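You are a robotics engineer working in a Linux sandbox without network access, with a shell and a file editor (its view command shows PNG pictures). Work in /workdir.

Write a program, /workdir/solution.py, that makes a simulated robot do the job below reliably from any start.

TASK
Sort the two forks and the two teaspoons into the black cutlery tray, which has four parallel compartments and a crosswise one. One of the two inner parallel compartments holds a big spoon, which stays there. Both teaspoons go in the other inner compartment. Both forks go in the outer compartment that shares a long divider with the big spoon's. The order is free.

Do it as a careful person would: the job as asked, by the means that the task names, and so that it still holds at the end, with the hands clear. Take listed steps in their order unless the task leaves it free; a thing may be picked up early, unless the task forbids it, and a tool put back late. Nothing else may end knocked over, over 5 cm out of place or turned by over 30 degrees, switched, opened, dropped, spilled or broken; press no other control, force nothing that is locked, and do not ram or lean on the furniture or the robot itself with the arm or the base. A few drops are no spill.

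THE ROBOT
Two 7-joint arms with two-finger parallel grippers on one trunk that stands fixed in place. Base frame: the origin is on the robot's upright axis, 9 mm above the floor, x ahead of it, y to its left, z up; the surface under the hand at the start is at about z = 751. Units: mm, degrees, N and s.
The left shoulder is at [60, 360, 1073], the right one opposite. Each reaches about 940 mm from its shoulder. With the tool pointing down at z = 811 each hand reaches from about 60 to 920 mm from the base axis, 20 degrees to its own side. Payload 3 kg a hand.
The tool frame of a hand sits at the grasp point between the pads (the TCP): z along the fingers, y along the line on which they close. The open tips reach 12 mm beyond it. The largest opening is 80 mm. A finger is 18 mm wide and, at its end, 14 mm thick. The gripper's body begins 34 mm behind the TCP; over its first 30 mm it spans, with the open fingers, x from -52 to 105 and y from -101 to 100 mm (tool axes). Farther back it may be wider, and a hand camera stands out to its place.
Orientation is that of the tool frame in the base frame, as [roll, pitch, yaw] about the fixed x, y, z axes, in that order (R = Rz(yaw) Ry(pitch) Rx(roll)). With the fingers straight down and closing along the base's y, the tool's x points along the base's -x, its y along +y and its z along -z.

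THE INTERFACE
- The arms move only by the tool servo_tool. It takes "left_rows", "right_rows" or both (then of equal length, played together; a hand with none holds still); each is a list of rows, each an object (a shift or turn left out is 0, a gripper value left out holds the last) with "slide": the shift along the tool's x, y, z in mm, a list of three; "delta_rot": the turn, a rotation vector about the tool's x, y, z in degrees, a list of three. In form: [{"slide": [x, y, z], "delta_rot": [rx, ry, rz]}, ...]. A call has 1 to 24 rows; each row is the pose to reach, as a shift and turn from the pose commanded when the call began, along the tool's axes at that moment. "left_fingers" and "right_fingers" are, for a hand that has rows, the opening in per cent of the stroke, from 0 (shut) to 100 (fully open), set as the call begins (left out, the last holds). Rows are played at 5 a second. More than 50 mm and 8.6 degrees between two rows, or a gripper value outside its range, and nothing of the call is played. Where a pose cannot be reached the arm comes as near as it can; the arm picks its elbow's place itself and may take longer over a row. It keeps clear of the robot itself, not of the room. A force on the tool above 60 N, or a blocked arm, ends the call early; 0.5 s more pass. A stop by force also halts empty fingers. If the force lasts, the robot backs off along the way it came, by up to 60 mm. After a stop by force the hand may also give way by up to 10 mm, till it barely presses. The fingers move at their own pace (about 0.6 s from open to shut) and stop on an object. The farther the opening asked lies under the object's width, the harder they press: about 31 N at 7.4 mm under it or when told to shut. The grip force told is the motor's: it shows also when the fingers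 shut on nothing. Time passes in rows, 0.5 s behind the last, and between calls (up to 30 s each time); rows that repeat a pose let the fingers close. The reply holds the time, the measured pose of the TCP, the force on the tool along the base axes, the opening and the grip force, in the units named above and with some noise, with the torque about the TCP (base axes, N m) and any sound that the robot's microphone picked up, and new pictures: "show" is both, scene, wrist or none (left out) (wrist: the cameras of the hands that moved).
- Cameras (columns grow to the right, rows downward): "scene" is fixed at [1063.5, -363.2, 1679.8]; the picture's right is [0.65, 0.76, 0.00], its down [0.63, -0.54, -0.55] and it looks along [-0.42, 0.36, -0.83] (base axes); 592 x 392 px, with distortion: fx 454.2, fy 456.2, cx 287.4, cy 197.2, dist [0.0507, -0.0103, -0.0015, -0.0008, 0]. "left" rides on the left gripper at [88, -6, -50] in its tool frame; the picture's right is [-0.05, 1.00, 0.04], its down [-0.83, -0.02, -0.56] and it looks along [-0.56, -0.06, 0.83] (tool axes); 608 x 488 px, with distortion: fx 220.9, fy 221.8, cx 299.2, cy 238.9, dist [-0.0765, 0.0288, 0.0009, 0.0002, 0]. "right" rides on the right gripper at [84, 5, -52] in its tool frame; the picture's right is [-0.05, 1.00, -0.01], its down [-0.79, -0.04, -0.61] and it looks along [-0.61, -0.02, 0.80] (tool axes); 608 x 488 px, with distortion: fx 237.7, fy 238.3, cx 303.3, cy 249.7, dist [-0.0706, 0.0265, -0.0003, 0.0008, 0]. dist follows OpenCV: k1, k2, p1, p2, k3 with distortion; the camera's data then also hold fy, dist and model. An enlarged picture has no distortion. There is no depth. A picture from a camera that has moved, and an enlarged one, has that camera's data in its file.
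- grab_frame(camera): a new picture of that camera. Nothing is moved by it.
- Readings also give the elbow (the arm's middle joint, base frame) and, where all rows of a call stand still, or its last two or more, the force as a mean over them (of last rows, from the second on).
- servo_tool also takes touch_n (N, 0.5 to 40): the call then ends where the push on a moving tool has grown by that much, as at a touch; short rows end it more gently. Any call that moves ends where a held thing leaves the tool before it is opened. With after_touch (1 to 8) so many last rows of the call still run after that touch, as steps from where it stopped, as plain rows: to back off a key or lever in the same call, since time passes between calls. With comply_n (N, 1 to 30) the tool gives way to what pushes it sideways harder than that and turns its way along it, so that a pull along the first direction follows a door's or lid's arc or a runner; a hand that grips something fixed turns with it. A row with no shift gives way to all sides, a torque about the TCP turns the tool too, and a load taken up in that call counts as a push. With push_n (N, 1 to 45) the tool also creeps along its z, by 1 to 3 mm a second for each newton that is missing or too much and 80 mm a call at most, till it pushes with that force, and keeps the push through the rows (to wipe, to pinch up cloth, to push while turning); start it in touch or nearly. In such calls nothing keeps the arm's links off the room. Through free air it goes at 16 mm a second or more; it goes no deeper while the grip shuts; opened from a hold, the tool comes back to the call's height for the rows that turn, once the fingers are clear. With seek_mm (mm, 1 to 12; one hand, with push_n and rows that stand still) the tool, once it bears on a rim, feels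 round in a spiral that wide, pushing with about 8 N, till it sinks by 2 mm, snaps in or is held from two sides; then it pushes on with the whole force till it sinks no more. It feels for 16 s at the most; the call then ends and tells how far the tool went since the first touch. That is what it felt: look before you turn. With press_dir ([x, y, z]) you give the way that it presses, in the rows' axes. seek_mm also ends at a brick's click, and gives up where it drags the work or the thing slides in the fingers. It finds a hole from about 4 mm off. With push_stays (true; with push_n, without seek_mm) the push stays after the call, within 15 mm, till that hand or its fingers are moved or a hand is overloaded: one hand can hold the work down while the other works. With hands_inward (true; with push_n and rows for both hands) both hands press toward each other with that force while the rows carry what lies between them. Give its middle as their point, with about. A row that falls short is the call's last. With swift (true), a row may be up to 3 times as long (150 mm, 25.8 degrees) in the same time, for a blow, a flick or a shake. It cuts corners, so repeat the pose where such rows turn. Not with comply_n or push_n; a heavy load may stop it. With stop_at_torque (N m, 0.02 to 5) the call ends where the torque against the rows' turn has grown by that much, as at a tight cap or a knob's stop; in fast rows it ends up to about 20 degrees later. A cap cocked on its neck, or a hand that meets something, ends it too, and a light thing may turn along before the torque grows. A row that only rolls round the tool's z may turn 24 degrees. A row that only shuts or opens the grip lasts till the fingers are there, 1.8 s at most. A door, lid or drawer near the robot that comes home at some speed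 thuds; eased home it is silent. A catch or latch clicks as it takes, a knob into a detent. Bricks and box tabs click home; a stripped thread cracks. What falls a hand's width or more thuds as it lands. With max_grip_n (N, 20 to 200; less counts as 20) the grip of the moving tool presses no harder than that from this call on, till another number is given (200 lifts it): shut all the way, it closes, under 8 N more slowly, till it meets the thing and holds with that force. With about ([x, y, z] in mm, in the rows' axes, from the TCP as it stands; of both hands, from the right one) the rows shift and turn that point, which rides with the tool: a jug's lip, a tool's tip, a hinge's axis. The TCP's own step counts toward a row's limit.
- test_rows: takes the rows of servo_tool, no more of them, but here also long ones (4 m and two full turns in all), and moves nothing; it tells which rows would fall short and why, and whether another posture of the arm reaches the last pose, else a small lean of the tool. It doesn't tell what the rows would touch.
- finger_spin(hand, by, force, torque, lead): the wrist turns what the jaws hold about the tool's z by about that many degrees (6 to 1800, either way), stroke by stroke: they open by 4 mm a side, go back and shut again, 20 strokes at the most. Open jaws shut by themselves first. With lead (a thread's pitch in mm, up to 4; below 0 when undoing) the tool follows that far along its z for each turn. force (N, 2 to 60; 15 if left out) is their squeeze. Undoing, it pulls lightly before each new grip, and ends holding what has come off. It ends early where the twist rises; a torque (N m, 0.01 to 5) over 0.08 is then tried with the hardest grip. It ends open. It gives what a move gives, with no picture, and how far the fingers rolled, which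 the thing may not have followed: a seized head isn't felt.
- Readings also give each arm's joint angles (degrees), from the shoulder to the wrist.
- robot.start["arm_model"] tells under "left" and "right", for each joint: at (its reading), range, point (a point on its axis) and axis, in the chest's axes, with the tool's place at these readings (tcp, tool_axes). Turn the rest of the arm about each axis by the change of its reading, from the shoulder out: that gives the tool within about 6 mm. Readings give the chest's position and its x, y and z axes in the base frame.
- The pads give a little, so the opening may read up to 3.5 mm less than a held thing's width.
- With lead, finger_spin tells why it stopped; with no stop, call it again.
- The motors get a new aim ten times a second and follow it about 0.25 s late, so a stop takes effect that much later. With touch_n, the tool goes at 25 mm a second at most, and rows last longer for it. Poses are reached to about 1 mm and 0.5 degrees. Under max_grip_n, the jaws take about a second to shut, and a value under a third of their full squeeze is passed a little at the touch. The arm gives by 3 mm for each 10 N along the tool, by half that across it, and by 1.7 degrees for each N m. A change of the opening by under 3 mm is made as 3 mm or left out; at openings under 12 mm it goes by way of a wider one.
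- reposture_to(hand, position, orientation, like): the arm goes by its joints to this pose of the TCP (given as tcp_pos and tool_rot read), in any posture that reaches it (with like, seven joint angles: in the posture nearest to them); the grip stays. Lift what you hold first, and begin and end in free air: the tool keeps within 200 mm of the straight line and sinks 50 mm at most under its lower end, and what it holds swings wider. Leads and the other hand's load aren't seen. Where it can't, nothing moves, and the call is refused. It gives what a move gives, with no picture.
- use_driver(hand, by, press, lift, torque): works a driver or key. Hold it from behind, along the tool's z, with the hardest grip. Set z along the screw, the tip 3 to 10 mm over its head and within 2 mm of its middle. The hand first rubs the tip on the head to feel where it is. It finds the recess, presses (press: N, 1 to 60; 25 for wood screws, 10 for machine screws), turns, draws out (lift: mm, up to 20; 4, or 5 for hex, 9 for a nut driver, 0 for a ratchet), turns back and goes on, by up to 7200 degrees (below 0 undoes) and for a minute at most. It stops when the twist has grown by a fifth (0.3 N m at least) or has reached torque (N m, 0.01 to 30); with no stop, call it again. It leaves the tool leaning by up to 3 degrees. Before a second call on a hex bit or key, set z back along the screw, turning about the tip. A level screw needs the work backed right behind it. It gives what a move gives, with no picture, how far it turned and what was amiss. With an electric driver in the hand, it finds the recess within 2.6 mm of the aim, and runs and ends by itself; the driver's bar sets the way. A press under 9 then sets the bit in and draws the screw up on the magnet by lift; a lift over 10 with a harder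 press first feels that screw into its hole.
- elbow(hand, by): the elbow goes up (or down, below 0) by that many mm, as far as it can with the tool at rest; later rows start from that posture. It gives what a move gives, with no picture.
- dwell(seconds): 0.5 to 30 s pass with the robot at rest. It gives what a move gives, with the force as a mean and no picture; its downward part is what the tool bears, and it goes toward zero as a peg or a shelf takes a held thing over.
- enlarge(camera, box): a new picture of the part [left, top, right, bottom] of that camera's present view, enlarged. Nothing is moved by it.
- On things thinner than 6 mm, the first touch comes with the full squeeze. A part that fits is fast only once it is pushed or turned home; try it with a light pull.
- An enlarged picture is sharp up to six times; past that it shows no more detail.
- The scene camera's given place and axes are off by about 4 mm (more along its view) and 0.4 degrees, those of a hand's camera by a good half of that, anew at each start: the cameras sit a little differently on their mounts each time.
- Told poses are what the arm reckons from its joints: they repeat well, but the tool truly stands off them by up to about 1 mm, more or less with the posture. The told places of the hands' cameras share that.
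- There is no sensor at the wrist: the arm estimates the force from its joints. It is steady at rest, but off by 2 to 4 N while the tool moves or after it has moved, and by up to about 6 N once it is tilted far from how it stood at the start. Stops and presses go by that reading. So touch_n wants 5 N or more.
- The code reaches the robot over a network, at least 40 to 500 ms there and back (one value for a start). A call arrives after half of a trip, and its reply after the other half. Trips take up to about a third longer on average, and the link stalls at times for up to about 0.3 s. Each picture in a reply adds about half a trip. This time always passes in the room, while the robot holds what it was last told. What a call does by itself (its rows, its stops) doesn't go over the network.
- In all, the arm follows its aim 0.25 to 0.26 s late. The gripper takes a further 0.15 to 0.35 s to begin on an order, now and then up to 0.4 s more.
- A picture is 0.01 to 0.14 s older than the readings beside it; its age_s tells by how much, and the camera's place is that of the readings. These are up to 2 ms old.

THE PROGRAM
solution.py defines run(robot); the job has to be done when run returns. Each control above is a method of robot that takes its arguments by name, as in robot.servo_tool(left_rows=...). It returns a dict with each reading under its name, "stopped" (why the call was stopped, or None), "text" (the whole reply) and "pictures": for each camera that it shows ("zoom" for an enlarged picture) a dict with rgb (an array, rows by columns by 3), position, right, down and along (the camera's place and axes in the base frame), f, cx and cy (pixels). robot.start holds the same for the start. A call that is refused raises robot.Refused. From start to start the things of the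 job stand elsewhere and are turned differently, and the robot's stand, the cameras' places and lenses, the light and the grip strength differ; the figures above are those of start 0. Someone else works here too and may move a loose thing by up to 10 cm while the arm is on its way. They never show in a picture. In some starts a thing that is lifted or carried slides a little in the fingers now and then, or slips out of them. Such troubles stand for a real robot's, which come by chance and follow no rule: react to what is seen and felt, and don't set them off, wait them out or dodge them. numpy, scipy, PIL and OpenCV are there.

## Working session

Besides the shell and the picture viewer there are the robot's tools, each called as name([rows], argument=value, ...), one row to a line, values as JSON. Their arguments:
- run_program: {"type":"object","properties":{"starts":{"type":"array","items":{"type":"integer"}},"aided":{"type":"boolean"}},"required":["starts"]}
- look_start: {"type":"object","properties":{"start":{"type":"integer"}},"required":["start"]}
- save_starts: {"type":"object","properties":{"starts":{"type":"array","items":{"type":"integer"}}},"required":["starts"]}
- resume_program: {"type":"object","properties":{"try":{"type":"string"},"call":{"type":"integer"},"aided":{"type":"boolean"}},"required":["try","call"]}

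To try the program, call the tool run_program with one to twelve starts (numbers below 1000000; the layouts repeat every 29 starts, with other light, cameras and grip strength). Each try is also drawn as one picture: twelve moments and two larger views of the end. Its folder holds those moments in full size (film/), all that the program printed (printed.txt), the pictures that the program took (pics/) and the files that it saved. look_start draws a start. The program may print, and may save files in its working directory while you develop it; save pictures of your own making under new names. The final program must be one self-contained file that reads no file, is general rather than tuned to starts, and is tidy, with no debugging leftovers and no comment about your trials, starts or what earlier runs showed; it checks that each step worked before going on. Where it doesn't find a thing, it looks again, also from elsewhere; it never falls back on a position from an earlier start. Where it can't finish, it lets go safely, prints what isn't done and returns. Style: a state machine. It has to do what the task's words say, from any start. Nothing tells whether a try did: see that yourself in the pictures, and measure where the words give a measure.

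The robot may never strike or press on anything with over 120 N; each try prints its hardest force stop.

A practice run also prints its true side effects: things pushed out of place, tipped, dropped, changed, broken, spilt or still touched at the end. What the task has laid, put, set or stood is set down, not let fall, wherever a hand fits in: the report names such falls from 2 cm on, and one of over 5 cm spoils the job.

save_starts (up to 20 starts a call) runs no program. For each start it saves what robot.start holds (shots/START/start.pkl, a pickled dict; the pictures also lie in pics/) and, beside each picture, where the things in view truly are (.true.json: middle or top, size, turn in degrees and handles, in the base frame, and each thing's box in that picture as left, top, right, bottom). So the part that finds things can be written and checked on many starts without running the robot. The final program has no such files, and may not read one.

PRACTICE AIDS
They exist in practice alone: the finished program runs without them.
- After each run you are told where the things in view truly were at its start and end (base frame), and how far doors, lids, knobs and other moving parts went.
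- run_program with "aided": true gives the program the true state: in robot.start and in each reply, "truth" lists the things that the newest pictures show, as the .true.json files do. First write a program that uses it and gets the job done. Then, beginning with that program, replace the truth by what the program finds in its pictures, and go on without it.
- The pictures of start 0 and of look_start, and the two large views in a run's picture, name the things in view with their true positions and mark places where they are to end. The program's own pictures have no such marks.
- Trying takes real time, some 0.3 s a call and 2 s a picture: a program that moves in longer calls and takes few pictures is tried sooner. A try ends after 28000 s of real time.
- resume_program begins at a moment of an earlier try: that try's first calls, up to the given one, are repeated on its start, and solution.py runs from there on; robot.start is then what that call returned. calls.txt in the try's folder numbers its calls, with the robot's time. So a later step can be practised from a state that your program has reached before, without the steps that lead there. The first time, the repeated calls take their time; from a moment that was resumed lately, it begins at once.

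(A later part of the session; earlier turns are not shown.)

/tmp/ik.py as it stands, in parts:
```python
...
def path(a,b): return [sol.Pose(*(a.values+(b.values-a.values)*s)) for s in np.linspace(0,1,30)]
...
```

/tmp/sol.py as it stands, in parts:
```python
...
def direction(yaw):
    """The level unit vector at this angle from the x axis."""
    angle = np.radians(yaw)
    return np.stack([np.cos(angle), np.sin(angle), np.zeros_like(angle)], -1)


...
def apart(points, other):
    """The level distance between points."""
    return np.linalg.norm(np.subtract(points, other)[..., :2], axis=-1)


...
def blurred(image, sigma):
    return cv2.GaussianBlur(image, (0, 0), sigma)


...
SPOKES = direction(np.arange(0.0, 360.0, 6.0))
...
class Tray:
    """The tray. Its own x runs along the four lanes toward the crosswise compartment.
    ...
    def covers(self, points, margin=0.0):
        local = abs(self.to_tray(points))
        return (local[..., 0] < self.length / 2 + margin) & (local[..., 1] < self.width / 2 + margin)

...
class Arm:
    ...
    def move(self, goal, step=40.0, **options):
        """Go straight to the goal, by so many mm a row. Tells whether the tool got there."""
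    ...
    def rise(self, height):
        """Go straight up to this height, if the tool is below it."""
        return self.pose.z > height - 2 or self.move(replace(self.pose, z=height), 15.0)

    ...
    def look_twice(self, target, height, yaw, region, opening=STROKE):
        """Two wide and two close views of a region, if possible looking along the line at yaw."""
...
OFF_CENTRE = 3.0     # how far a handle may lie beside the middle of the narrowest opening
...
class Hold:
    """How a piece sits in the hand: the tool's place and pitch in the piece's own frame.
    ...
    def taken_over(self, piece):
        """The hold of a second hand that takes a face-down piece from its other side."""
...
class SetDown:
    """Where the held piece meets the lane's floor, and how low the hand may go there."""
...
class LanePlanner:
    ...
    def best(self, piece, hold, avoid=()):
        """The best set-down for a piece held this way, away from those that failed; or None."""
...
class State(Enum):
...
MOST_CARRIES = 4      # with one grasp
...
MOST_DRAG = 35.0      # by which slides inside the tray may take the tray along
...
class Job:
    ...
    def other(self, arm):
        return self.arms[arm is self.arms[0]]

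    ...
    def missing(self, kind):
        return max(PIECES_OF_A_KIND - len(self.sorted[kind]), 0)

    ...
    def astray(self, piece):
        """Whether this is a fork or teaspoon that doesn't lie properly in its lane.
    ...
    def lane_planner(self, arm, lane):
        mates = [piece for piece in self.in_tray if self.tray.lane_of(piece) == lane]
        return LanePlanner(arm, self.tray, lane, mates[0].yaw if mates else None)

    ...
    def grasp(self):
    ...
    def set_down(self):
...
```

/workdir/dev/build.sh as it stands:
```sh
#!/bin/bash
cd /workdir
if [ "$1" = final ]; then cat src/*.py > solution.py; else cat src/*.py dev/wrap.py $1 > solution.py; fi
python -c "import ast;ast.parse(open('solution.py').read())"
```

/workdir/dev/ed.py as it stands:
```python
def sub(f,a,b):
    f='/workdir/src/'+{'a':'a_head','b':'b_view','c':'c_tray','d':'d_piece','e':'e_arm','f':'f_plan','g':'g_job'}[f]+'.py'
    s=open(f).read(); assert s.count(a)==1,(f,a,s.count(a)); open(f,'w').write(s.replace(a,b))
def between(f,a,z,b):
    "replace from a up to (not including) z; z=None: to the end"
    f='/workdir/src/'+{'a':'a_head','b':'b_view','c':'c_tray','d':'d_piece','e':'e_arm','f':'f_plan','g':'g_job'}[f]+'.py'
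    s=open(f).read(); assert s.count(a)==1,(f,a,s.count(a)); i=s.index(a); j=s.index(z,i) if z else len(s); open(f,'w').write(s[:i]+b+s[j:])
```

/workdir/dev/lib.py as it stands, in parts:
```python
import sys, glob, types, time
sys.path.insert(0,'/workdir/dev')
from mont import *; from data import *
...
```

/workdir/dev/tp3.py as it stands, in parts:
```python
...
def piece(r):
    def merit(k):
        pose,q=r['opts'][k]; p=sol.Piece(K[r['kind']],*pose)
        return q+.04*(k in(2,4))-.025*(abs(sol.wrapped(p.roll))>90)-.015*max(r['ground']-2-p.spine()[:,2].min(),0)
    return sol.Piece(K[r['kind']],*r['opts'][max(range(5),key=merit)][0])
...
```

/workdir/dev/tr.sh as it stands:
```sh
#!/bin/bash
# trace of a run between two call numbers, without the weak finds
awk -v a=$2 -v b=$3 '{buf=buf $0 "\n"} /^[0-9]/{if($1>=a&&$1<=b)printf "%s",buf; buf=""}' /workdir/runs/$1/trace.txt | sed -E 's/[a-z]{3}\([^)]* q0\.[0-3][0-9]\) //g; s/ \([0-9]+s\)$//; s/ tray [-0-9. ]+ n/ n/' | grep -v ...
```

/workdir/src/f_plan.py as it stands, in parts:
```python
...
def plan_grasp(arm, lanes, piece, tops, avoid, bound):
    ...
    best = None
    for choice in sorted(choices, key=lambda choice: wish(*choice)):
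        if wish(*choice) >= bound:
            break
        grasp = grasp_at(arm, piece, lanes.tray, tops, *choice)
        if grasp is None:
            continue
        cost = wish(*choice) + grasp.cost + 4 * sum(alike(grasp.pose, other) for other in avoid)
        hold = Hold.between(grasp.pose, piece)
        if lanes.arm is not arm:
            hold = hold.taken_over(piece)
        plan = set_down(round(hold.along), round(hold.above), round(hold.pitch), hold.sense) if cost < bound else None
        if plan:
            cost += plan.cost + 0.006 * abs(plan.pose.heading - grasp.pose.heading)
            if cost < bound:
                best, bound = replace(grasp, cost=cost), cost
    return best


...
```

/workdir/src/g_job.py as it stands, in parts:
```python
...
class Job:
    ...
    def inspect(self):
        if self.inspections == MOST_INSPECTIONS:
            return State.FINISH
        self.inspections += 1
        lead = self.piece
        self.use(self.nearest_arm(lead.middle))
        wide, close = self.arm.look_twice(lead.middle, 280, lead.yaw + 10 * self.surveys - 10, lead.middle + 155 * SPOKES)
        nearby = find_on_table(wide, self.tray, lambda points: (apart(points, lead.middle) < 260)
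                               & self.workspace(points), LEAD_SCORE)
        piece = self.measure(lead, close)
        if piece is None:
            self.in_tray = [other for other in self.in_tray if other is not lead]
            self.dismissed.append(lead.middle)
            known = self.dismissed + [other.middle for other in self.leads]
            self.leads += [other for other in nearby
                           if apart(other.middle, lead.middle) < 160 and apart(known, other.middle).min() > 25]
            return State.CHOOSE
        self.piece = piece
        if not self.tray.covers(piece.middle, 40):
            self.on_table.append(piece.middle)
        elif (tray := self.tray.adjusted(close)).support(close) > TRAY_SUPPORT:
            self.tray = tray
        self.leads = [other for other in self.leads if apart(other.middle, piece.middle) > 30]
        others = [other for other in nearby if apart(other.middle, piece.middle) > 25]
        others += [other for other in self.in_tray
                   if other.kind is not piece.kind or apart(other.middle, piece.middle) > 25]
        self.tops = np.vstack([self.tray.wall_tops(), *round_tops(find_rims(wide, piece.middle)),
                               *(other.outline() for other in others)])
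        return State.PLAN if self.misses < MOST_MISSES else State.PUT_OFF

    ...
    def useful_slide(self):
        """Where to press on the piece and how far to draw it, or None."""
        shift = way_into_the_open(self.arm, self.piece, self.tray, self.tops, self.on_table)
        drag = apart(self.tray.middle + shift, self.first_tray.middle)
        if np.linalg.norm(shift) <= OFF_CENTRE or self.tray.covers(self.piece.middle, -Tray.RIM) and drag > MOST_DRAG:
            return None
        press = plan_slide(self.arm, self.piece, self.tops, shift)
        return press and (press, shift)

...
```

```bash
cd /workdir && cat src/b_view.py; sed -n 110,214p src/c_tray.py
```

```text
# ------------------------------------------------------------------- pictures

def pixels(picture, rays):
    """Where rays from the camera (in base axes) fall in its picture."""
    axes = np.array([picture["right"], picture["down"], picture["along"]], np.float32)
    local = np.asarray(rays, np.float32) @ axes.T
    depth = np.maximum(local[..., 2], 0.3 * np.hypot(local[..., 0], local[..., 1]) + 1e-6)
    x, y = local[..., 0] / depth, local[..., 1] / depth
    k1, k2, p1, p2, k3 = (float(k) for k in picture.get("dist", np.zeros(5)))
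    r2 = x * x + y * y
    gain = np.maximum(1 + r2 * (k1 + r2 * (k2 + r2 * k3)), 0.7)
    column = picture["f"] * (x * gain + 2 * p1 * x * y + p2 * (r2 + 2 * x * x))
    row = picture.get("fy", picture["f"]) * (y * gain + p1 * (r2 + 2 * y * y) + 2 * p2 * x * y)
    return column + picture["cx"], row + picture["cy"]


def lookup(image, column, row, outside=np.nan):
    """Interpolated values of an image at arrays of pixel coordinates."""
    shape, count = np.shape(column), np.size(column)
    maps = [np.resize(np.asarray(a, np.float32), (count // 2048 + 1, 2048)) for a in (column, row)]
    values = cv2.remap(image, *maps, cv2.INTER_LINEAR, borderValue=(outside,) * 4)
    return values.reshape(-1, *image.shape[2:])[:count].reshape(shape + image.shape[2:])


def blurred(image, sigma):
    return cv2.GaussianBlur(image, (0, 0), sigma)


def log_colours(picture):
    return np.log(picture["rgb"].astype(np.float32) + 25)


class View:
    """A hand camera's picture, redrawn as if the camera looked straight down.

    Colours are logarithmic, and NaN where the picture ends or the gripper hides them.
    """

    FAINT_EDGE = 0.02
    PIXEL = 0.6

    def __init__(self, picture, origin, gripper, height=0.0):
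        """origin is the camera's place, and gripper holds rays to the corners of its parts.

        height is that of the things to be looked at.
        """
        self.origin = np.array(origin, float)
        self.focal = float(np.clip((self.origin[2] - height) / self.PIXEL, 40, 1.2 * picture["f"]))
        hidden = np.zeros(picture["rgb"].shape[:2], np.uint8)
        for rays in gripper:
            outline = np.stack(pixels(picture, rays), -1)
            cv2.fillConvexPoly(hidden, cv2.convexHull(outline.astype(np.int32)), 1)
        colours = blurred(log_colours(picture), 0.5 * picture["f"] / self.focal)
        colours[cv2.dilate(hidden, np.ones((13, 13), np.uint8)) > 0] = np.nan

        def drawn(x, y):
            rays = np.stack([x, y, np.full_like(x, -self.focal)], -1)
            return lookup(colours, *pixels(picture, rays))

        coarse = np.meshgrid(*[np.linspace(-1.8, 1.8, 73) * self.focal] * 2)
        shown = np.isfinite(drawn(*coarse)[..., 0])
        shown[36, 36] = True
        steps = [np.arange(c[shown].min() - 12, c[shown].max() + 12, dtype=np.float32) for c in coarse]
        self.corner = steps[0][0], steps[1][0]
        self.colour = drawn(*np.meshgrid(*steps))
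        self.grey = self.colour.mean(-1)

    def project(self, points):
        rays = np.asarray(points, np.float32) - self.origin.astype(np.float32)
        scale = self.focal / np.maximum(-rays[..., 2], 1)
        return rays[..., 0] * scale - self.corner[0], rays[..., 1] * scale - self.corner[1]

    def locate(self, column, row, height):
        """The points at this height that these pixels show."""
        scale = (self.origin[2] - height) / self.focal
        x = self.origin[0] + (column + self.corner[0]) * scale
        y = self.origin[1] + (row + self.corner[1]) * scale
        return np.stack(np.broadcast_arrays(x, y, height), -1)

    def sees(self, points):
        return np.isfinite(lookup(self.grey, *self.project(points)))

    @cached_property
    def detail(self):
        """The fine texture, for matching with other views."""
        return np.nan_to_num(blurred(self.grey, 0.8) - blurred(self.grey, 2.5))

    @cached_property
    def edges(self):
        """Edge strength (0 to 1) times the cosine and the sine of twice the normal's angle.

        A third layer is 1 wherever the view shows anything.
        """
        smooth = blurred(self.colour, 0.5)
        gx, gy = (np.nan_to_num(cv2.Sobel(smooth, -1, *order, scale=1 / 8))
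                  for order in ((1, 0), (0, 1)))
        xx, yy, xy = (blurred((a * b).mean(-1), 0.9) for a, b in ((gx, gx), (gy, gy), (gx, gy)))
        scale = np.sqrt((xx + yy) * cv2.dilate(xx + yy, np.ones((5, 5)))) + self.FAINT_EDGE ** 2
        return np.dstack([(xx - yy) / scale, 2 * xy / scale, np.isfinite(smooth[..., 0])])

    @cached_property
    def streaks(self):
        """Pixels that lie on something straight, and its direction there."""
        strength = np.linalg.norm(blurred(self.edges, 3)[..., :2], axis=-1)
        crest = strength > 0.8 * cv2.dilate(strength, np.ones((5, 5)))
        row, column = (2 * index for index in np.nonzero((crest & (strength > 0.18))[::2, ::2]))
        cosine, sine, _ = blurred(self.edges, 6)[row, column].T
        return column, row, np.degrees(np.arctan2(sine, cosine)) / 2 + 90

    def without(self, lines):
        """A copy of the view with no edges along these level lines."""
        other = copy.copy(self)
        other.__dict__.pop("streaks", None)
        other.edges = self.edges.copy()
        for ends in lines:
            start, end = np.round(self.project(ends)).T.astype(int).tolist()
            mask = cv2.line(np.zeros(self.grey.shape, np.uint8), start, end, 1, 5) > 0
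            span = ends[1] - ends[0]
            own = -direction(2 * np.degrees(np.arctan2(span[1], span[0])))
            other.edges[mask] -= np.maximum(other.edges[mask] @ own, 0)[:, None] * own
        return other


def steepest_rise(profile, places):
    """Where a brightness profile rises most steeply, and by how much per mm."""
    slope = np.gradient(ndimage.gaussian_filter1d(profile, 4), places)
    weights = np.maximum(slope - 0.6 * slope.max(), 1e-12)
    return weights @ places / weights.sum(), slope.max()


def camera_error(shots):
    """How far a hand's camera sits from its told place (tool axes), by the open pads.

    shots holds pictures with the tool's position and rotation. Gives None if the pads'
    borders don't show.
    """
    def palest(y, z):
        face = np.stack(np.broadcast_arrays(PAD_CORNER[0], y, z), -1)
        return np.max([lookup(picture["rgb"].mean(-1, dtype=np.float32),
                              *pixels(picture, face @ turn.T + place - picture["position"]), 0)
                       for picture, place, turn in shots], 0).mean(1)

    span = np.arange(-7, 7, 0.1)
    y, z = PAD_CORNER[1] + span, PAD_CORNER[2] + span
    found = []
    for side in (1, -1):
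        back, back_rise = steepest_rise(palest(side * y[:, None], np.linspace(0, 5, 11)), y)
        pad = side * (back - np.linspace(2, 7, 11))
        tip, tip_rise = steepest_rise(palest(pad, z[:, None]), z)
        if min(back_rise, tip_rise) < 8:
            return None
        found.append((PAD_CORNER[0], side * back, tip))
    picture, place, turn = shots[0]
    told = turn.T @ (picture["position"] - place)
    scale = 2 * PAD_CORNER[1] / (found[0][1] - found[1][1])
    return PAD_CORNER * (1, 0, 1) + scale * (told - np.mean(found, 0)) - told


def table_offset(views):
    """The height at which the views' textures agree best, and how clearly they do."""
    middle = np.mean([view.origin for view in views], 0)
    x, y = np.meshgrid(middle[0] + np.arange(-100, 300, 2.0), middle[1] + np.arange(-270, 270, 2.0))
    heights = np.arange(-40.0, 41.0)
    agreement = []
    for height in heights:
        plane = np.stack([x, y, np.full_like(x, height)], -1)
        layers = [np.tanh(lookup(v.detail, *v.project(plane), 0) / 0.008) for v in views]
        agreement.append(np.mean([(a * b).mean() for a, b in itertools.combinations(layers, 2)]))
    agreement = np.array(agreement) - np.median(agreement)
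    weights = np.maximum(agreement - 0.85 * agreement.max(), 0)
    return float(weights @ heights / weights.sum()), float(agreement.max())


def edges_at(views, points, fewest=1.0):
    """The views' mean edge field at the points, as complex numbers, and whether any sees them."""
    total = sum(lookup(view.edges, *view.project(points), 0) for view in views)
    return (total[..., 0] + 1j * total[..., 1]) / np.maximum(total[..., 2], fewest), total[..., 2] > 0.5


EDGE, DARK_TO_PALE, PALE_LINE = range(3)


def contour_responses(view, points, normals, looks, offsets):
    """How much the picture has each contour point's look, at offsets along its normal."""
    size = ((view.origin[2] - points[:, 2]) / view.focal)[:, None, None]
    across = points[:, None] + normals[:, None] * offsets[:, None] * size
    along = np.cross(UP, normals)[:, None] * size
    colours = np.mean([lookup(view.colour, *view.project(across + step * along))
                       for step in (-3, -1.5, 0, 1.5, 3)], 0)
    colours = ndimage.gaussian_filter1d(colours, 1.2, axis=1, mode="nearest")
    slope = np.gradient(colours, offsets, axis=1)
    grey = np.pad(colours.mean(-1), ((0, 0), (7, 7)), "edge")
    ridge = grey[:, 7:-7] - np.average(np.sort([grey[:, :-14], grey[:, 14:]], 0), 0, (0.35, 0.65))
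    strength = np.choose(looks[:, None], [np.sqrt((slope ** 2).mean(-1)), slope.mean(-1), ridge / 2])
    strength = np.maximum(np.nan_to_num(strength), 0)
    peaked = (strength / (ndimage.maximum_filter1d(strength, 7, axis=1) + 1e-9)) ** 6
    return peaked * strength ** 2 / (strength ** 2 + 0.04 ** 2)


def fit_contour(contour, guess, leeway, views, widths):
    """Pull a model's contour onto the pictures.

    contour(parameters, view) gives points, their normals and their looks. leeway is how
    far each parameter may be off its guess, and widths are the search widths in pixels.
    """
    guess, leeway = np.array(guess, float), np.array(leeway, float)
    scaled = np.zeros(len(guess))
    nudge = 1e-3
    for width in widths:
        offsets = np.arange(-3 * width - 4, 3 * width + 4.1, 0.5)
        responses, slopes = [], []
        for view in views:
            points, normals, looks = contour(guess + scaled * leeway, view)
            responses.append(contour_responses(view, points, normals, looks, offsets))
            rays = points - view.origin
            moves = np.array([contour(guess + (scaled + step) * leeway, view)[0] - points
                              for step in nudge * np.eye(len(guess))]) / nudge
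            moves -= rays * (moves[..., 2] / rays[:, 2])[..., None]
            slopes.append(((moves * normals).sum(-1) * view.focal / -rays[:, 2]).T)
        responses, slopes = np.vstack(responses), np.vstack(slopes)
        change = np.zeros(len(guess))
        for _ in range(12):
            near = responses * np.exp(-0.5 * ((offsets - (slopes @ change)[:, None]) / width) ** 2)
            stiffness = slopes.T @ (slopes * near.sum(1)[:, None]) / (2 * width) ** 2
            pull = slopes.T @ (near @ offsets) / (2 * width) ** 2
            change = np.linalg.solve(stiffness + np.eye(len(guess)), pull - scaled)
        scaled += change
    return guess + scaled * leeway


# ------------------------------------------------------- bowls, jars and lids

# The rim heights and radii that are looked for: lids, jars, bowls.
ROUND_THINGS = [((8,), range(28, 38, 2)),
                (range(46, 62, 4), range(26, 38, 2)),
                (range(64, 84, 3), range(54, 70, 2))]
SPOKES = direction(np.arange(0.0, 360.0, 6.0))


def ring_score(field, radius):
    """For each cell of an edge field, how well a circle about it is supported."""
    steps = np.arange(-int(radius) - 2, int(radius) + 3)
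    offset = steps + 1j * steps[:, None]
    ring = np.exp(-0.5 * ((abs(offset) - radius) / 0.6) ** 2)
    ring = ring / ring.sum() * np.exp(2j * np.angle(offset))
    return (cv2.filter2D(field.real, -1, ring.real.astype(np.float32))
            + cv2.filter2D(field.imag, -1, ring.imag.astype(np.float32)))


def rim_support(views, middle, radius):
    """How well most of this circle is supported in the view that shows it worst."""
    supports = []
    for view in views:
        field, seen = edges_at([view], middle + radius * SPOKES)
        if seen.mean() > 0.35:
            supports.append(np.percentile((field / (SPOKES @ (1, 1j, 0)) ** 2).real[seen], 40))
    return min(supports) * (1.0 if len(supports) > 1 else 0.6) if supports else 0.0


def find_rims(views, around):
    """The rims of the bowls, jars and lids around a place, each as its middle and radius."""
    cell = 2.0
    steps = np.arange(-280, 281, cell)
    x, y = np.meshgrid(around[0] + steps, around[1] + steps)
    circles = []
    for heights, radii in ROUND_THINGS:
        for height in heights:
            plane = np.stack([x, y, np.full_like(x, height)], -1)
            field, _ = edges_at(views, plane, 1.5)
            for radius in radii:
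                score = ring_score(field, radius / cell)
                peaks = (score > 0.15) & (score == cv2.dilate(score, np.ones((9, 9))))
                circles += [(rim_support(views, middle, radius), middle, radius) for middle in plane[peaks]]
    rims = []
    for support, middle, radius in sorted(circles, key=lambda circle: -circle[0]):
        if support > 0.3 and all(apart(middle, other) > radius for other, _ in rims):
            rims.append((middle, radius))
    return rims


def round_tops(rims):
    """Points all over the tops of the things with these rims, a little on the safe side."""
    return [level(middle, max(middle[2], 1.2 * radius * (middle[2] > 20)) + 2) + ring * SPOKES
            for middle, radius in rims for ring in np.arange(radius + 3, 0, -10)]



    def contour(self, sides):
        """Points, normals and looks, by line, of the dividers and these sides of the rim.

        The rim's points take turns between its outer and its inner edge.
        """
        lines = np.concatenate([self.dividers() - 0.5 * UP, self.border(0, self.height - 2)[sides]])
        spans = lines[:, 1] - lines[:, 0]
        normals = np.cross(spans, UP) / np.linalg.norm(spans, axis=1, keepdims=True)
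        points = lines[:, :1] + spans[:, None] * np.linspace(0.07, 0.93, 36)[:, None]
        points[4:, ::2] += UP - self.RIM * normals[4:, None]
        looks = np.where(np.arange(len(lines)) < 4, PALE_LINE, DARK_TO_PALE)
        return (self.to_table(points).reshape(-1, 3), np.repeat(normals @ self.axes, 36, 0),
                np.repeat(looks, 36))

    def fitted(self, views, leeway, widths):
        def contour(values, view):
            return Tray(*values).contour(self.outer_sides(view))

        guess = (self.x, self.y, self.yaw, self.length, self.width, self.height)
        return Tray(*fit_contour(contour, guess, leeway, views, widths))

    def adjusted(self, views):
        """The tray, shifted by the little that makes it agree with these views."""
        return self.fitted(views, (3, 3, 1, 1, 1, 1), (4, 2.5, 1.5))

    def support(self, views):
        """How well the pictures show the tray's lines, the weaker ones counting most (0 to 1)."""
        total, count = np.zeros(8), np.zeros(8)
        offsets = np.arange(-6, 6.1, 0.5)
        for view in views:
            sides = self.outer_sides(view)
            points, normals, looks = self.contour(sides)
            found = contour_responses(view, points, normals, looks, offsets)[:, abs(offsets) <= 2.5]
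            shown = np.concatenate([np.ones(4, bool), sides])
            total[shown] += found.max(1).reshape(-1, 36).sum(1)
            count[shown] += view.sees(points).reshape(-1, 36).sum(1)
        shares = total[count > 5] / count[count > 5]
        return float(np.exp(np.log(shares + 0.01).mean())) if len(shares) > 2 else 0.0


def dark_rectangles(views):
    """The darkest patches of about the tray's size, as middle, angle and the sides' lengths."""
    cell = 3.0
    x, y = np.meshgrid(np.arange(200, 1200, cell), np.arange(-650, 650, cell))
    plane = np.stack([x, y, np.full_like(x, 48)], -1)
    dark, seen = np.zeros(x.shape, np.float32), np.zeros(x.shape, np.float32)
    for view in views:
        grey = lookup(view.grey, *view.project(plane))
        black, pale = np.nanpercentile(grey, (3, 90))
        dark += np.nan_to_num(np.clip(1.4 * (pale - grey) / (pale - black), 0, 1))
        seen += np.isfinite(grey)
    dark = (blurred(dark, 1) + 0.02 * blurred(dark, 8) + 1e-4) / (blurred(seen, 1) + 0.02 * blurred(seen, 8) + 3e-4)
    broad = cv2.blur(dark, (100, 100))
    steps = np.arange(-85, 86)
    for _ in range(2):
        row, column = np.unravel_index(broad.argmax(), broad.shape)
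        cv2.circle(broad, (int(column), int(row)), 50, 0, -1)

        def borders(angle):
            """The contrast, middle and length of the dark stretch along this direction."""
            places = np.add.outer(steps, 1j * steps[50:-50]) * np.exp(1j * np.radians(angle))
            slope = np.gradient(lookup(dark, column + places.real, row + places.imag, 0).mean(1))
            gap = (steps - steps[:, None]) * cell
            contrast = (slope[:, None] - slope) * (gap > 250) * (gap < 420)
            first, last = np.unravel_index(contrast.argmax(), contrast.shape)
            return contrast.max(), (steps[first] + steps[last]) * cell / 2 * direction(angle), gap[first, last]

        angle = max(range(90), key=lambda angle: borders(angle)[0] + borders(angle + 90)[0])
        _, shifts, sides = zip(borders(angle), borders(angle + 90))
        yield plane[row, column] + sum(shifts), angle, sides


def nearest_views(views, point):
    return sorted(views, key=lambda view: apart(view.origin, point))[:4]


def find_tray(views, known=None):
    """The tray as the pictures show it, or None.

    A known tray is looked for at its old place first, and keeps its size and its rough direction.
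    """
    def fit(guess, leeway):
        near = nearest_views(views, guess.middle)
        tray = guess.fitted(near, leeway, (8, 5, 3, 2, 2, 1.5))
        return tray.support(near), tray

    if known:
        near = nearest_views(views, known.middle)
        tray = known.adjusted(near)
        if tray.support(near) > TRAY_SUPPORT:
            return tray
    fits = []
    for middle, angle, sides in dark_rectangles(views):
        if known:
            guess = replace(known, x=middle[0], y=middle[1], yaw=known.yaw + wrapped(angle - known.yaw, 90))
            fits.append(fit(guess, (15, 15, 4, 2, 2, 1.5)))
            continue
        for turn in (0, 180):
            guess = Tray(*middle[:2], angle + turn + 90 * np.argmax(sides), max(sides), min(sides), 50)
            fits.append(fit(guess, (15, 15, 4, 15, 15, 3)))
    support, tray = max(fits, key=lambda pair: pair[0])
    return tray if support > TRAY_SUPPORT else None
```

```bash
cd /workdir && dev/build.sh final && awk 'length>110{print FILENAME":"FNR": "length": "$0}' src/*.py; python - <<'E'
import ast,re,collections
s=open('/workdir/solution.py').read(); t=ast.parse(s)
names=set()
for n in ast.walk(t):
    if isinstance(n,(ast.FunctionDef,ast.ClassDef)): names.add(n.name)
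    if isinstance(n,ast.Name) and isinstance(n.ctx,ast.Store): names.add(n.id)
    if isinstance(n,ast.Attribute) and isinstance(n.ctx,ast.Store): names.add(n.attr)
    if isinstance(n,ast.arg): names.add(n.arg)
use=collections.Counter()
for n in ast.walk(t):
    if isinstance(n,ast.Name) and isinstance(n.ctx,ast.Load): use[n.id]+=1
    if isinstance(n,ast.Attribute) and isinstance(n.ctx,ast.Load): use[n.attr]+=1
print([n for n in sorted(names) if not use[n]])
print(collections.Counter(min(len(l)//10*10,120) for l in s.split('\n')))
E
```

```text
src/c_tray.py:162: 116:     dark = (blurred(dark, 1) + 0.02 * blurred(dark, 8) + 1e-4) / (blurred(seen, 1) + 0.02 * blurred(seen, 8) + 3e-4)
src/c_tray.py:176: 111:             return contrast.max(), (steps[first] + steps[last]) * cell / 2 * direction(angle), gap[first, last]
src/d_piece.py:71: 119:         end, neck, shoulders, head, tips, past_end, past_head, flanks = np.maximum(support @ self.groups / counts, 0).T
src/f_plan.py:112: 115:                 plans.append(SetDown(total, pose, low.z, replace(piece, x=x, y=y, z=Tray.FLOOR, yaw=yaw, slope=0)))
src/f_plan.py:113: 112:         return min((plan for plan in plans if np.isfinite(plan.cost)), key=lambda plan: plan.cost, default=None)
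src/f_plan.py:173: 118:         plan = set_down(round(hold.along), round(hold.above), round(hold.pitch), hold.sense) if cost < bound else None
src/g_job.py:202: 122:         wide, close = self.arm.look_twice(lead.middle, 280, lead.yaw + 10 * self.surveys - 10, lead.middle + 155 * SPOKES)
src/g_job.py:211: 111:                            if apart(other.middle, lead.middle) < 160 and apart(known, other.middle).min() > 25]
src/g_job.py:276: 118:         if np.linalg.norm(shift) <= OFF_CENTRE or self.tray.covers(self.piece.middle, -Tray.RIM) and drag > MOST_DRAG:
src/g_job.py:344: 117:         suits = self.arm.holding and width < 15 and (least < width < expected + 3 or abs(width - self.odd_width) < 2)
src/g_job.py:385: 112:         plan = self.set_down_plan = self.lane_planner(arm, self.lane).best(self.piece, self.hold, self.failures)
src/g_job.py:456: 116:             left = max(self.missing(kind), sum(piece.kind is kind and self.astray(piece) for piece in self.in_tray))
['EDGE', '_', '__init__', 'aim', 'approach', 'carry', 'check_tray', 'finish', 'inspect', 'lost', 'put_back', 'put_off', 'refind_tray', 'slide', 'survey', 'turn_over']
Counter({0: 325, 20: 230, 30: 178, 70: 173, 80: 167, 40: 153, 60: 149, 10: 142, 50: 135, 90: 133, 100: 54, 110: 13, 120: 1})
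```

```bash
cd /workdir && cat > /tmp/ed2.py <<'E'
import sys; sys.path.insert(0,'/workdir/dev')
from ed import *
sub('c','''    dark = (blurred(dark, 1) + 0.02 * blurred(dark, 8) + 1e-4) / (blurred(seen, 1) + 0.02 * blurred(seen, 8) + 3e-4)
''','''    dark, seen = (blurred(layer, 1) + 0.02 * blurred(layer, 8) for layer in (dark, seen))
    dark = (dark + 1e-4) / (seen + 3e-4)
''')
sub('c','''            return contrast.max(), (steps[first] + steps[last]) * cell / 2 * direction(angle), gap[first, last]
''','''            middle = (steps[first] + steps[last]) * cell / 2 * direction(angle)
            return contrast.max(), middle, gap[first, last]
''')
sub('d','''        end, neck, shoulders, head, tips, past_end, past_head, flanks = np.maximum(support @ self.groups / counts, 0).T
''','''        means = np.maximum(support @ self.groups / counts, 0)
        end, neck, shoulders, head, tips, past_end, past_head, flanks = means.T
''')
sub('f','''                plans.append(SetDown(total, pose, low.z, replace(piece, x=x, y=y, z=Tray.FLOOR, yaw=yaw, slope=0)))
        return min((plan for plan in plans if np.isfinite(plan.cost)), key=lambda plan: plan.cost, default=None)
''','''                laid = replace(piece, x=x, y=y, z=Tray.FLOOR, yaw=yaw, slope=0)
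                if np.isfinite(total):
                    plans.append(SetDown(total, pose, low.z, laid))
        return min(plans, key=lambda plan: plan.cost, default=None)
''')
sub('f','''        hold = Hold.between(grasp.pose, piece)
        if lanes.arm is not arm:
            hold = hold.taken_over(piece)
        plan = set_down(round(hold.along), round(hold.above), round(hold.pitch), hold.sense) if cost < bound else None
''','''        if cost >= bound:
            continue
        hold = Hold.between(grasp.pose, piece)
        if lanes.arm is not arm:
            hold = hold.taken_over(piece)
        plan = set_down(round(hold.along), round(hold.above), round(hold.pitch), hold.sense)
''')
sub('g','''        wide, close = self.arm.look_twice(lead.middle, 280, lead.yaw + 10 * self.surveys - 10, lead.middle + 155 * SPOKES)
''','''        yaw = lead.yaw + 10 * (self.surveys - 1)
        wide, close = self.arm.look_twice(lead.middle, 280, yaw, lead.middle + 155 * SPOKES)
''')
sub('g','''            self.leads += [other for other in nearby
                           if apart(other.middle, lead.middle) < 160 and apart(known, other.middle).min() > 25]
''','''            self.leads += [other for other in nearby if apart(other.middle, lead.middle) < 160
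                           and apart(known, other.middle).min() > 25]
''')
sub('g','''        drag = apart(self.tray.middle + shift, self.first_tray.middle)
        if np.linalg.norm(shift) <= OFF_CENTRE or self.tray.covers(self.piece.middle, -Tray.RIM) and drag > MOST_DRAG:
            return None
''','''        inside = self.tray.covers(self.piece.middle, -Tray.RIM)
        drag = apart(self.tray.middle + shift, self.first_tray.middle) if inside else 0.0
        if np.linalg.norm(shift) <= OFF_CENTRE or drag > MOST_DRAG:
            return None
''')
sub('g','''        suits = self.arm.holding and width < 15 and (least < width < expected + 3 or abs(width - self.odd_width) < 2)
''','''        likely = least < width < expected + 3 or abs(width - self.odd_width) < 2
        suits = self.arm.holding and width < 15 and likely
''')
sub('g','''        plan = self.set_down_plan = self.lane_planner(arm, self.lane).best(self.piece, self.hold, self.failures)
        if plan is None or self.carries > MOST_CARRIES:
            return State.PUT_BACK
        arrived = (arm.rise(self.carry_height) and self.arm.holding
                   and arm.move(replace(plan.pose, z=self.carry_height), 30))
        if not self.arm.holding:
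''','''        plan = self.lane_planner(arm, self.lane).best(self.piece, self.hold, self.failures)
        if plan is None or self.carries > MOST_CARRIES:
            return State.PUT_BACK
        self.set_down_plan = plan
        arrived = (arm.rise(self.carry_height) and arm.holding
                   and arm.move(replace(plan.pose, z=self.carry_height), 30))
        if not arm.holding:
''')
sub('g','''            left = max(self.missing(kind), sum(piece.kind is kind and self.astray(piece) for piece in self.in_tray))
            if left:
                print(f"Not done: {left} {kind.name}(s) not sorted into the tray.")
''','''            strays = [piece for piece in self.in_tray if piece.kind is kind and self.astray(piece)]
            if left := max(self.missing(kind), len(strays)):
                print(f"Not done: {left} {kind.name}(s) not laid in the right compartment.")
''')
E
python /tmp/ed2.py && dev/build.sh && awk 'length>110{print FILENAME":"FNR": "length": "$0}' src/*.py; free -m; du -sh runs
```

```text
               total        used        free      shared  buff/cache   available
Mem:            3983         353        3504          13         361        3630
Swap:              0           0           0
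6.7G	runs
```

run_program(starts=[58,60,62,64,70,72,73], aided=true)

```text
start 58: the program ran to its end; ended at 413 s after 162 calls; force stops 0; side effects: none; picture: runs/015_start58/film.png
truly, at the start (base frame, mm): fork middle [700.0, 214.0, 763.0], turned -174.0 degrees; cutlery tray top [647.0, 58.0, 755.0], turned -92.0 degrees; fork middle [730.0, 486.0, 763.0], turned -14.0 degrees; teaspoon middle [719.0, -264.0, 758.0], turned -176.0 degrees; cutlery tray top [643.0, -88.0, 755.0], turned -92.0 degrees; teaspoon middle [592.0, -408.0, 758.0], turned 138.0 degrees; cutlery tray middle [679.0, -53.0, 777.0], turned -92.0 degrees; black caviar jar lid middle [761.0, -419.0, 756.0], turned -49.0 degrees; spoon middle [645.0, -15.0, 764.0], turned -2.0 degrees; red caviar jar lid middle [841.0, -327.0, 756.0], turned -145.0 degrees; opened jar of red caviar middle [907.0, -417.0, 778.0], turned -151.0 degrees; bowl of chopped crab stick middle [886.0, 225.0, 788.0], turned -89.0 degrees; opened jar of black caviar middle [867.0, -514.0, 778.0], turned -67.0 degrees
truly, at the end (base frame, mm): fork middle [647.0, 55.0, 767.0], turned -3.0 degrees; cutlery tray top [647.0, 58.0, 755.0], turned -92.0 degrees; fork middle [649.0, 59.0, 771.0], turned -2.0 degrees; teaspoon middle [643.0, -95.0, 764.0], turned 1.0 degrees; cutlery tray top [643.0, -88.0, 755.0], turned -92.0 degrees; teaspoon middle [642.0, -88.0, 763.0], turned -2.0 degrees; black caviar jar lid middle [761.0, -419.0, 756.0], turned -49.0 degrees
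ST iagcdT iagi iagcdT i iagcdT iagcdT F

start 60: the program ran to its end; ended at 407 s after 160 calls; force stops 0; side effects: none; picture: runs/015_start60/film.png
truly, at the start (base frame, mm): fork middle [610.0, 256.0, 776.0], turned -169.0 degrees; cutlery tray top [705.0, -88.0, 770.0], turned 86.0 degrees; fork middle [763.0, 391.0, 776.0], turned -118.0 degrees; teaspoon middle [669.0, -227.0, 773.0], turned -131.0 degrees; cutlery tray top [714.0, 58.0, 770.0], turned 86.0 degrees; teaspoon middle [559.0, -309.0, 773.0], turned -123.0 degrees; red caviar jar lid middle [732.0, -265.0, 771.0], turned -120.0 degrees; bowl of chopped crab stick middle [844.0, 332.0, 803.0], turned -140.0 degrees; cutlery tray middle [677.0, 24.0, 790.0], turned 86.0 degrees; black caviar jar lid middle [803.0, -435.0, 771.0], turned -115.0 degrees; spoon middle [710.0, -15.0, 779.0], turned 176.0 degrees; opened jar of red caviar middle [873.0, -317.0, 793.0], turned -119.0 degrees
truly, at the end (base frame, mm): fork middle [690.0, -87.0, 780.0], turned 176.0 degrees; cutlery tray top [705.0, -88.0, 770.0], turned 86.0 degrees; fork middle [688.0, -83.0, 784.0], turned 176.0 degrees; teaspoon middle [701.0, 58.0, 779.0], turned 180.0 degrees; cutlery tray top [714.0, 58.0, 770.0], turned 86.0 degrees; teaspoon middle [703.0, 64.0, 777.0], turned -177.0 degrees; black caviar jar lid middle [803.0, -435.0, 771.0], turned -115.0 degrees; red caviar jar lid middle [732.0, -265.0, 771.0], turned -120.0 degrees
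ST iagcdT iagcdT iagc<LOST> iagcdT i<SLIDE>iagcdT F

start 62: the program ran to its end; ended at 372 s after 146 calls; force stops 0; side effects: none; picture: runs/015_start62/film.png
truly, at the start (base frame, mm): fork middle [729.0, 298.0, 778.0], turned -36.0 degrees; cutlery tray top [748.0, -77.0, 771.0], turned 82.0 degrees; fork middle [829.0, 530.0, 778.0], turned -106.0 degrees; teaspoon middle [735.0, -361.0, 774.0], turned 165.0 degrees; cutlery tray top [767.0, 61.0, 771.0], turned 82.0 degrees; teaspoon middle [748.0, -472.0, 774.0], turned -157.0 degrees; cutlery tray middle [727.0, 32.0, 792.0], turned 82.0 degrees; spoon middle [757.0, -8.0, 779.0], turned 172.0 degrees; bowl of chopped crab stick middle [895.0, 354.0, 803.0], turned -54.0 degrees; red caviar jar lid middle [855.0, -249.0, 771.0], turned -69.0 degrees
truly, at the end (base frame, mm): fork middle [720.0, -71.0, 786.0], turned 172.0 degrees; cutlery tray top [748.0, -76.0, 771.0], turned 82.0 degrees; fork middle [719.0, -72.0, 782.0], turned 172.0 degrees; teaspoon middle [717.0, 70.0, 778.0], turned 173.0 degrees; cutlery tray top [767.0, 62.0, 771.0], turned 82.0 degrees; teaspoon middle [715.0, 67.0, 781.0], turned 171.0 degrees
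ST iagcdT iagcdT i<SLIDE>iagcdT iagcdT F

start 64: the program ran to its end; ended at 520 s after 219 calls; force stops 0; side effects: none; picture: runs/015_start64/film.png
truly, at the start (base frame, mm): fork middle [740.0, 250.0, 762.0], turned 1.0 degrees; cutlery tray top [810.0, -34.0, 755.0], turned 176.0 degrees; fork middle [670.0, 351.0, 762.0], turned -159.0 degrees; teaspoon middle [761.0, -371.0, 758.0], turned 104.0 degrees; cutlery tray top [666.0, -25.0, 755.0], turned 176.0 degrees; teaspoon middle [658.0, -551.0, 758.0], turned -123.0 degrees; cutlery tray middle [700.0, -60.0, 777.0], turned 176.0 degrees; spoon middle [738.0, -29.0, 764.0], turned -94.0 degrees
truly, at the end (base frame, mm): fork middle [820.0, -17.0, 767.0], turned -95.0 degrees; cutlery tray top [810.0, -32.0, 755.0], turned 176.0 degrees; fork middle [817.0, -14.0, 771.0], turned -93.0 degrees; teaspoon middle [666.0, -20.0, 762.0], turned -94.0 degrees; cutlery tray top [666.0, -23.0, 755.0], turned 176.0 degrees; teaspoon middle [667.0, -21.0, 766.0], turned -90.0 degrees
ST iagi iagcdT iagc<LOST>T iagc<REFIND_TRAY>cdT iagc<LOST> iagcdT ST iagcdT F

start 70: the program ran to its end; ended at 444 s after 180 calls; force stops 0; side effects: none; picture: runs/015_start70/film.png
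truly, at the start (base frame, mm): fork middle [728.0, 176.0, 767.0], turned 20.0 degrees; cutlery tray top [784.0, -78.0, 760.0], turned 177.0 degrees; fork middle [722.0, 449.0, 767.0], turned 103.0 degrees; teaspoon middle [491.0, -454.0, 763.0], turned -102.0 degrees; cutlery tray top [646.0, -71.0, 760.0], turned 177.0 degrees; teaspoon middle [595.0, -558.0, 763.0], turned 65.0 degrees; cutlery tray middle [679.0, -104.0, 782.0], turned 177.0 degrees; spoon middle [715.0, -75.0, 769.0], turned -93.0 degrees; black caviar jar lid middle [740.0, -440.0, 760.0], turned -83.0 degrees
truly, at the end (base frame, mm): fork middle [785.0, -81.0, 771.0], turned 87.0 degrees; cutlery tray top [784.0, -78.0, 760.0], turned 177.0 degrees; fork middle [785.0, -80.0, 775.0], turned 87.0 degrees; teaspoon middle [647.0, -70.0, 767.0], turned -94.0 degrees; cutlery tray top [646.0, -71.0, 760.0], turned 177.0 degrees; teaspoon middle [649.0, -71.0, 771.0], turned -92.0 degrees; black caviar jar lid middle [740.0, -440.0, 760.0], turned -83.0 degrees; red caviar jar lid middle [784.0, -363.0, 760.0], turned -80.0 degrees
ST iagcdT iagcdT iagcdT iagcdT iagcdT iagcdT F

start 72: the program ran to its end; ended at 376 s after 140 calls; force stops 0; side effects: none; picture: runs/015_start72/film.png
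truly, at the start (base frame, mm): fork middle [723.0, 222.0, 775.0], turned -20.0 degrees; cutlery tray top [674.0, 36.0, 767.0], turned -97.0 degrees; fork middle [723.0, 360.0, 775.0], turned 122.0 degrees; teaspoon middle [578.0, -340.0, 770.0], turned -87.0 degrees; cutlery tray top [656.0, -105.0, 767.0], turned -97.0 degrees; teaspoon middle [583.0, -533.0, 770.0], turned 136.0 degrees; spoon middle [665.0, -35.0, 775.0], turned -7.0 degrees; cutlery tray middle [693.0, -74.0, 786.0], turned -97.0 degrees; red caviar jar lid middle [778.0, -373.0, 767.0], turned -50.0 degrees
truly, at the end (base frame, mm): fork middle [672.0, 37.0, 778.0], turned -7.0 degrees; cutlery tray top [674.0, 36.0, 767.0], turned -97.0 degrees; fork middle [672.0, 37.0, 783.0], turned -8.0 degrees; teaspoon middle [654.0, -103.0, 774.0], turned -8.0 degrees; cutlery tray top [656.0, -105.0, 767.0], turned -97.0 degrees; teaspoon middle [654.0, -102.0, 778.0], turned -6.0 degrees; black caviar jar lid middle [774.0, -477.0, 767.0], turned -124.0 degrees; red caviar jar lid middle [778.0, -373.0, 767.0], turned -50.0 degrees
ST iagcdT iagcdT i iagcdT iagcdT F

start 73: the program ran to its end; ended at 625 s after 248 calls; force stops 0; side effects: none; picture: runs/015_start73/film.png
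truly, at the start (base frame, mm): fork middle [670.0, 104.0, 761.0], turned 180.0 degrees; cutlery tray top [646.0, -1.0, 754.0], turned -97.0 degrees; fork middle [766.0, 267.0, 761.0], turned -68.0 degrees; teaspoon middle [627.0, -397.0, 757.0], turned -7.0 degrees; cutlery tray top [628.0, -147.0, 754.0], turned -97.0 degrees; teaspoon middle [617.0, -498.0, 757.0], turned 92.0 degrees; cutlery tray middle [664.0, -115.0, 775.0], turned -97.0 degrees; spoon middle [637.0, -74.0, 763.0], turned -7.0 degrees; red caviar jar lid middle [759.0, -362.0, 755.0], turned -108.0 degrees; bowl of chopped crab stick middle [936.0, 257.0, 787.0], turned -124.0 degrees; black caviar jar lid middle [805.0, -475.0, 755.0], turned -137.0 degrees
truly, at the end (base frame, mm): fork middle [651.0, 1.0, 765.0], turned -7.0 degrees; cutlery tray top [647.0, 0.0, 754.0], turned -97.0 degrees; fork middle [649.0, 1.0, 769.0], turned -6.0 degrees; teaspoon middle [628.0, -144.0, 761.0], turned -6.0 degrees; cutlery tray top [629.0, -146.0, 754.0], turned -97.0 degrees; teaspoon middle [630.0, -142.0, 765.0], turned -6.0 degrees; red caviar jar lid middle [759.0, -362.0, 755.0], turned -108.0 degrees; black caviar jar lid middle [805.0, -475.0, 755.0], turned -137.0 degrees
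ST iagiagc<LOST> iagcd<LOST>T i<SLIDE>T iagc<LOST>T iagcdT i iagcdT i iagcdT iagc<LOST> iagcdT F
```

```bash
cd /workdir && dev/tr.sh 015_start64 60 135 | grep -v found | cut -c1-150; echo; dev/tr.sh 015_start73 24 140 | grep -v found | cut -c1-150
```

```text
   TRUE fork [819, -19, 767] a -95.0 tilt 0
61 CHECK_TRAY l  n[1, 0]
67 INSPECT r tea(761,-371,-1 a103 s0 r-3 L141 q0.57)
75 PLAN r c1.3 [760 -370 14 -77 0 0] o24 True lane 1
   # 80 STOP touch [[760.3, -369.1, 763.8]]
78 GRASP r w4.8 odd inf felt-seen -1.2
   # 84 STOP the held thing left the tool; the comman [[722.1, -231.1, 851.5]]
82 CARRY r hold 2,14,0,1 c0.0 [665 -27 18 86 0 0] low16 w0.0
84 LOST r 
   TRUE teas [801, -273, 758] a 179.0 tilt 13
84 CHECK_TRAY r  n[1, 0]
90 INSPECT r tea(802,-274,-1 a178 s0 r-15 L141 q0.57)
96 PLAN r c11.1 [800 -278 17 -2 -8 -6] o12.5 True lane 1
   # 100 STOP touch [[800.1, -277.1, 767.3]]
98 GRASP r w5.0 odd inf felt-seen -1.5
102 CARRY r hold 2,18,-6,1 c0.0 [669 -25 22 86 0 -6] low17 w5.0
   TRUE teas [668, -24, 843] a -94.0 tilt 2
   TRUE teas [643, -67, 1031] a -65.0 tilt 24
   TRUE teas [732, -22, 1031] a -64.0 tilt 22
105 REFIND_TRAY r  n[1, 0]
111 CARRY r hold 2,18,-6,1 c0.0 [666 -23 22 86 0 -6] low18 w5.0
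   # 114 STOP touch [[665.7, -23.3, 773.8]]
112 SET_DOWN r 
   TRUE teas [665, -20, 762] a -94.0 tilt 0
116 CHECK_TRAY r  n[1, 1]
122 INSPECT r tea(659,-551,-1 a-124 s0 r-1 L140 q0.62)
128 PLAN r c0.6 [658 -552 14 56 0 0] o24 True lane 1
   # 132 STOP touch [[658.5, -551.4, 763.7]]
130 GRASP r w4.8 odd inf felt-seen -1.3
   # 136 STOP the held thing left the tool; the comman [[659.7, -467.3, 851.4]]
134 CARRY r hold 1,14,0,1 c0.0 [666 -23 18 86 0 0] low16 w0.0

24 INSPECT r tea(628,-397,-1 a-8 s0 r-1 L139 q0.59)
32 PLAN r c0.5 [630 -397 14 172 0 0] o24 True lane 1
   # 37 STOP touch [[629.6, -396.7, 762.6]]
35 GRASP r w24.0 odd 0.0 felt-seen -1.4
   TRUE teas [613, -301, 757] a -22.0 tilt 13
40 INSPECT r tea(613,-304,-0 a-19 s0 r-14 L140 q0.49)
47 PLAN r c4.5 [615 -304 16 161 4 0] o14 False lane 1
49 GRASP r w5.0 odd inf felt-seen -1.4
   # 53 STOP the held thing left the tool; the comman [[614.9, -304.0, 827.9]]
52 CARRY r hold 1,16,0,1 c0.0 [629 -148 20 173 0 0] low15 w0.0
53 LOST r 
   TRUE teas [607, -293, 757] a -26.0 tilt 13
53 INSPECT r tea(607,-293,-0 a-27 s0 r-17 L140 q0.55)
60 PLAN r c10.7 [608 -295 17 153 8 -6] o12.5 True lane 1
   # 64 STOP touch [[608.0, -295.5, 765.9]]
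62 GRASP r w4.8 odd inf felt-seen -1.8
66 CARRY r hold 2,18,-6,1 c0.0 [630 -148 22 173 0 -6] low17 w1.9
   TRUE teas [627, -151, 846] a -16.0 tilt 88
   # 70 STOP the held thing left the tool; the comman [[629.9, -147.6, 830.5]]
69 SET_DOWN r 
70 LOST r 
   TRUE teas [623, -160, 761] a -15.0 tilt 13
70 CHECK_TRAY r  n[0, 1]
77 INSPECT r tea(623,-160,3 a-16 s0 r-21 L141 q0.58)
83 PLAN r [623 -159 26 59 0 0] by [ 2. 13.  0.]
   # 86 STOP touch [[624.0, -158.4, 779.4]]
83 SLIDE r 
   TRUE teas [625, -147, 761] a -15.0 tilt 13
87 CHECK_TRAY r  n[0, 1]
94 INSPECT r tea(629,-146,4 a-11 s0 r15 L142 q0.51)
100 PLAN r c2.1 [630 -148 18 169 0 0] o14 True lane 1
   # 105 STOP touch [[629.9, -148.4, 766.6]]
103 GRASP r w4.6 odd inf felt-seen -1.8
   # 108 STOP the held thing left the tool; the comman [[629.9, -148.2, 833.8]]
107 CARRY r hold 2,14,-0,1 c0.0 [630 -147 18 173 0 0] low14 w0.0
108 LOST r 
   TRUE teas [612, -146, 761] a -12.0 tilt 5
108 CHECK_TRAY r  n[0, 1]
115 INSPECT r tea(613,-145,4 a-12 s-0 r3 L139 q0.68)
121 PLAN r c2.3 [614 -146 18 168 0 -0] o14 True lane 1
   # 125 STOP touch [[615.1, -146.0, 766.5]]
123 GRASP r w5.0 odd inf felt-seen -1.8
127 CARRY r hold 2,15,0,1 c0.0 [630 -147 19 173 0 0] low15 w5.0
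   TRUE teas [628, -146, 844] a -7.0 tilt 4
130 SET_DOWN r 
   TRUE teas [628, -146, 761] a -7.0 tilt 5
134 CHECK_TRAY r  n[0, 1]
```

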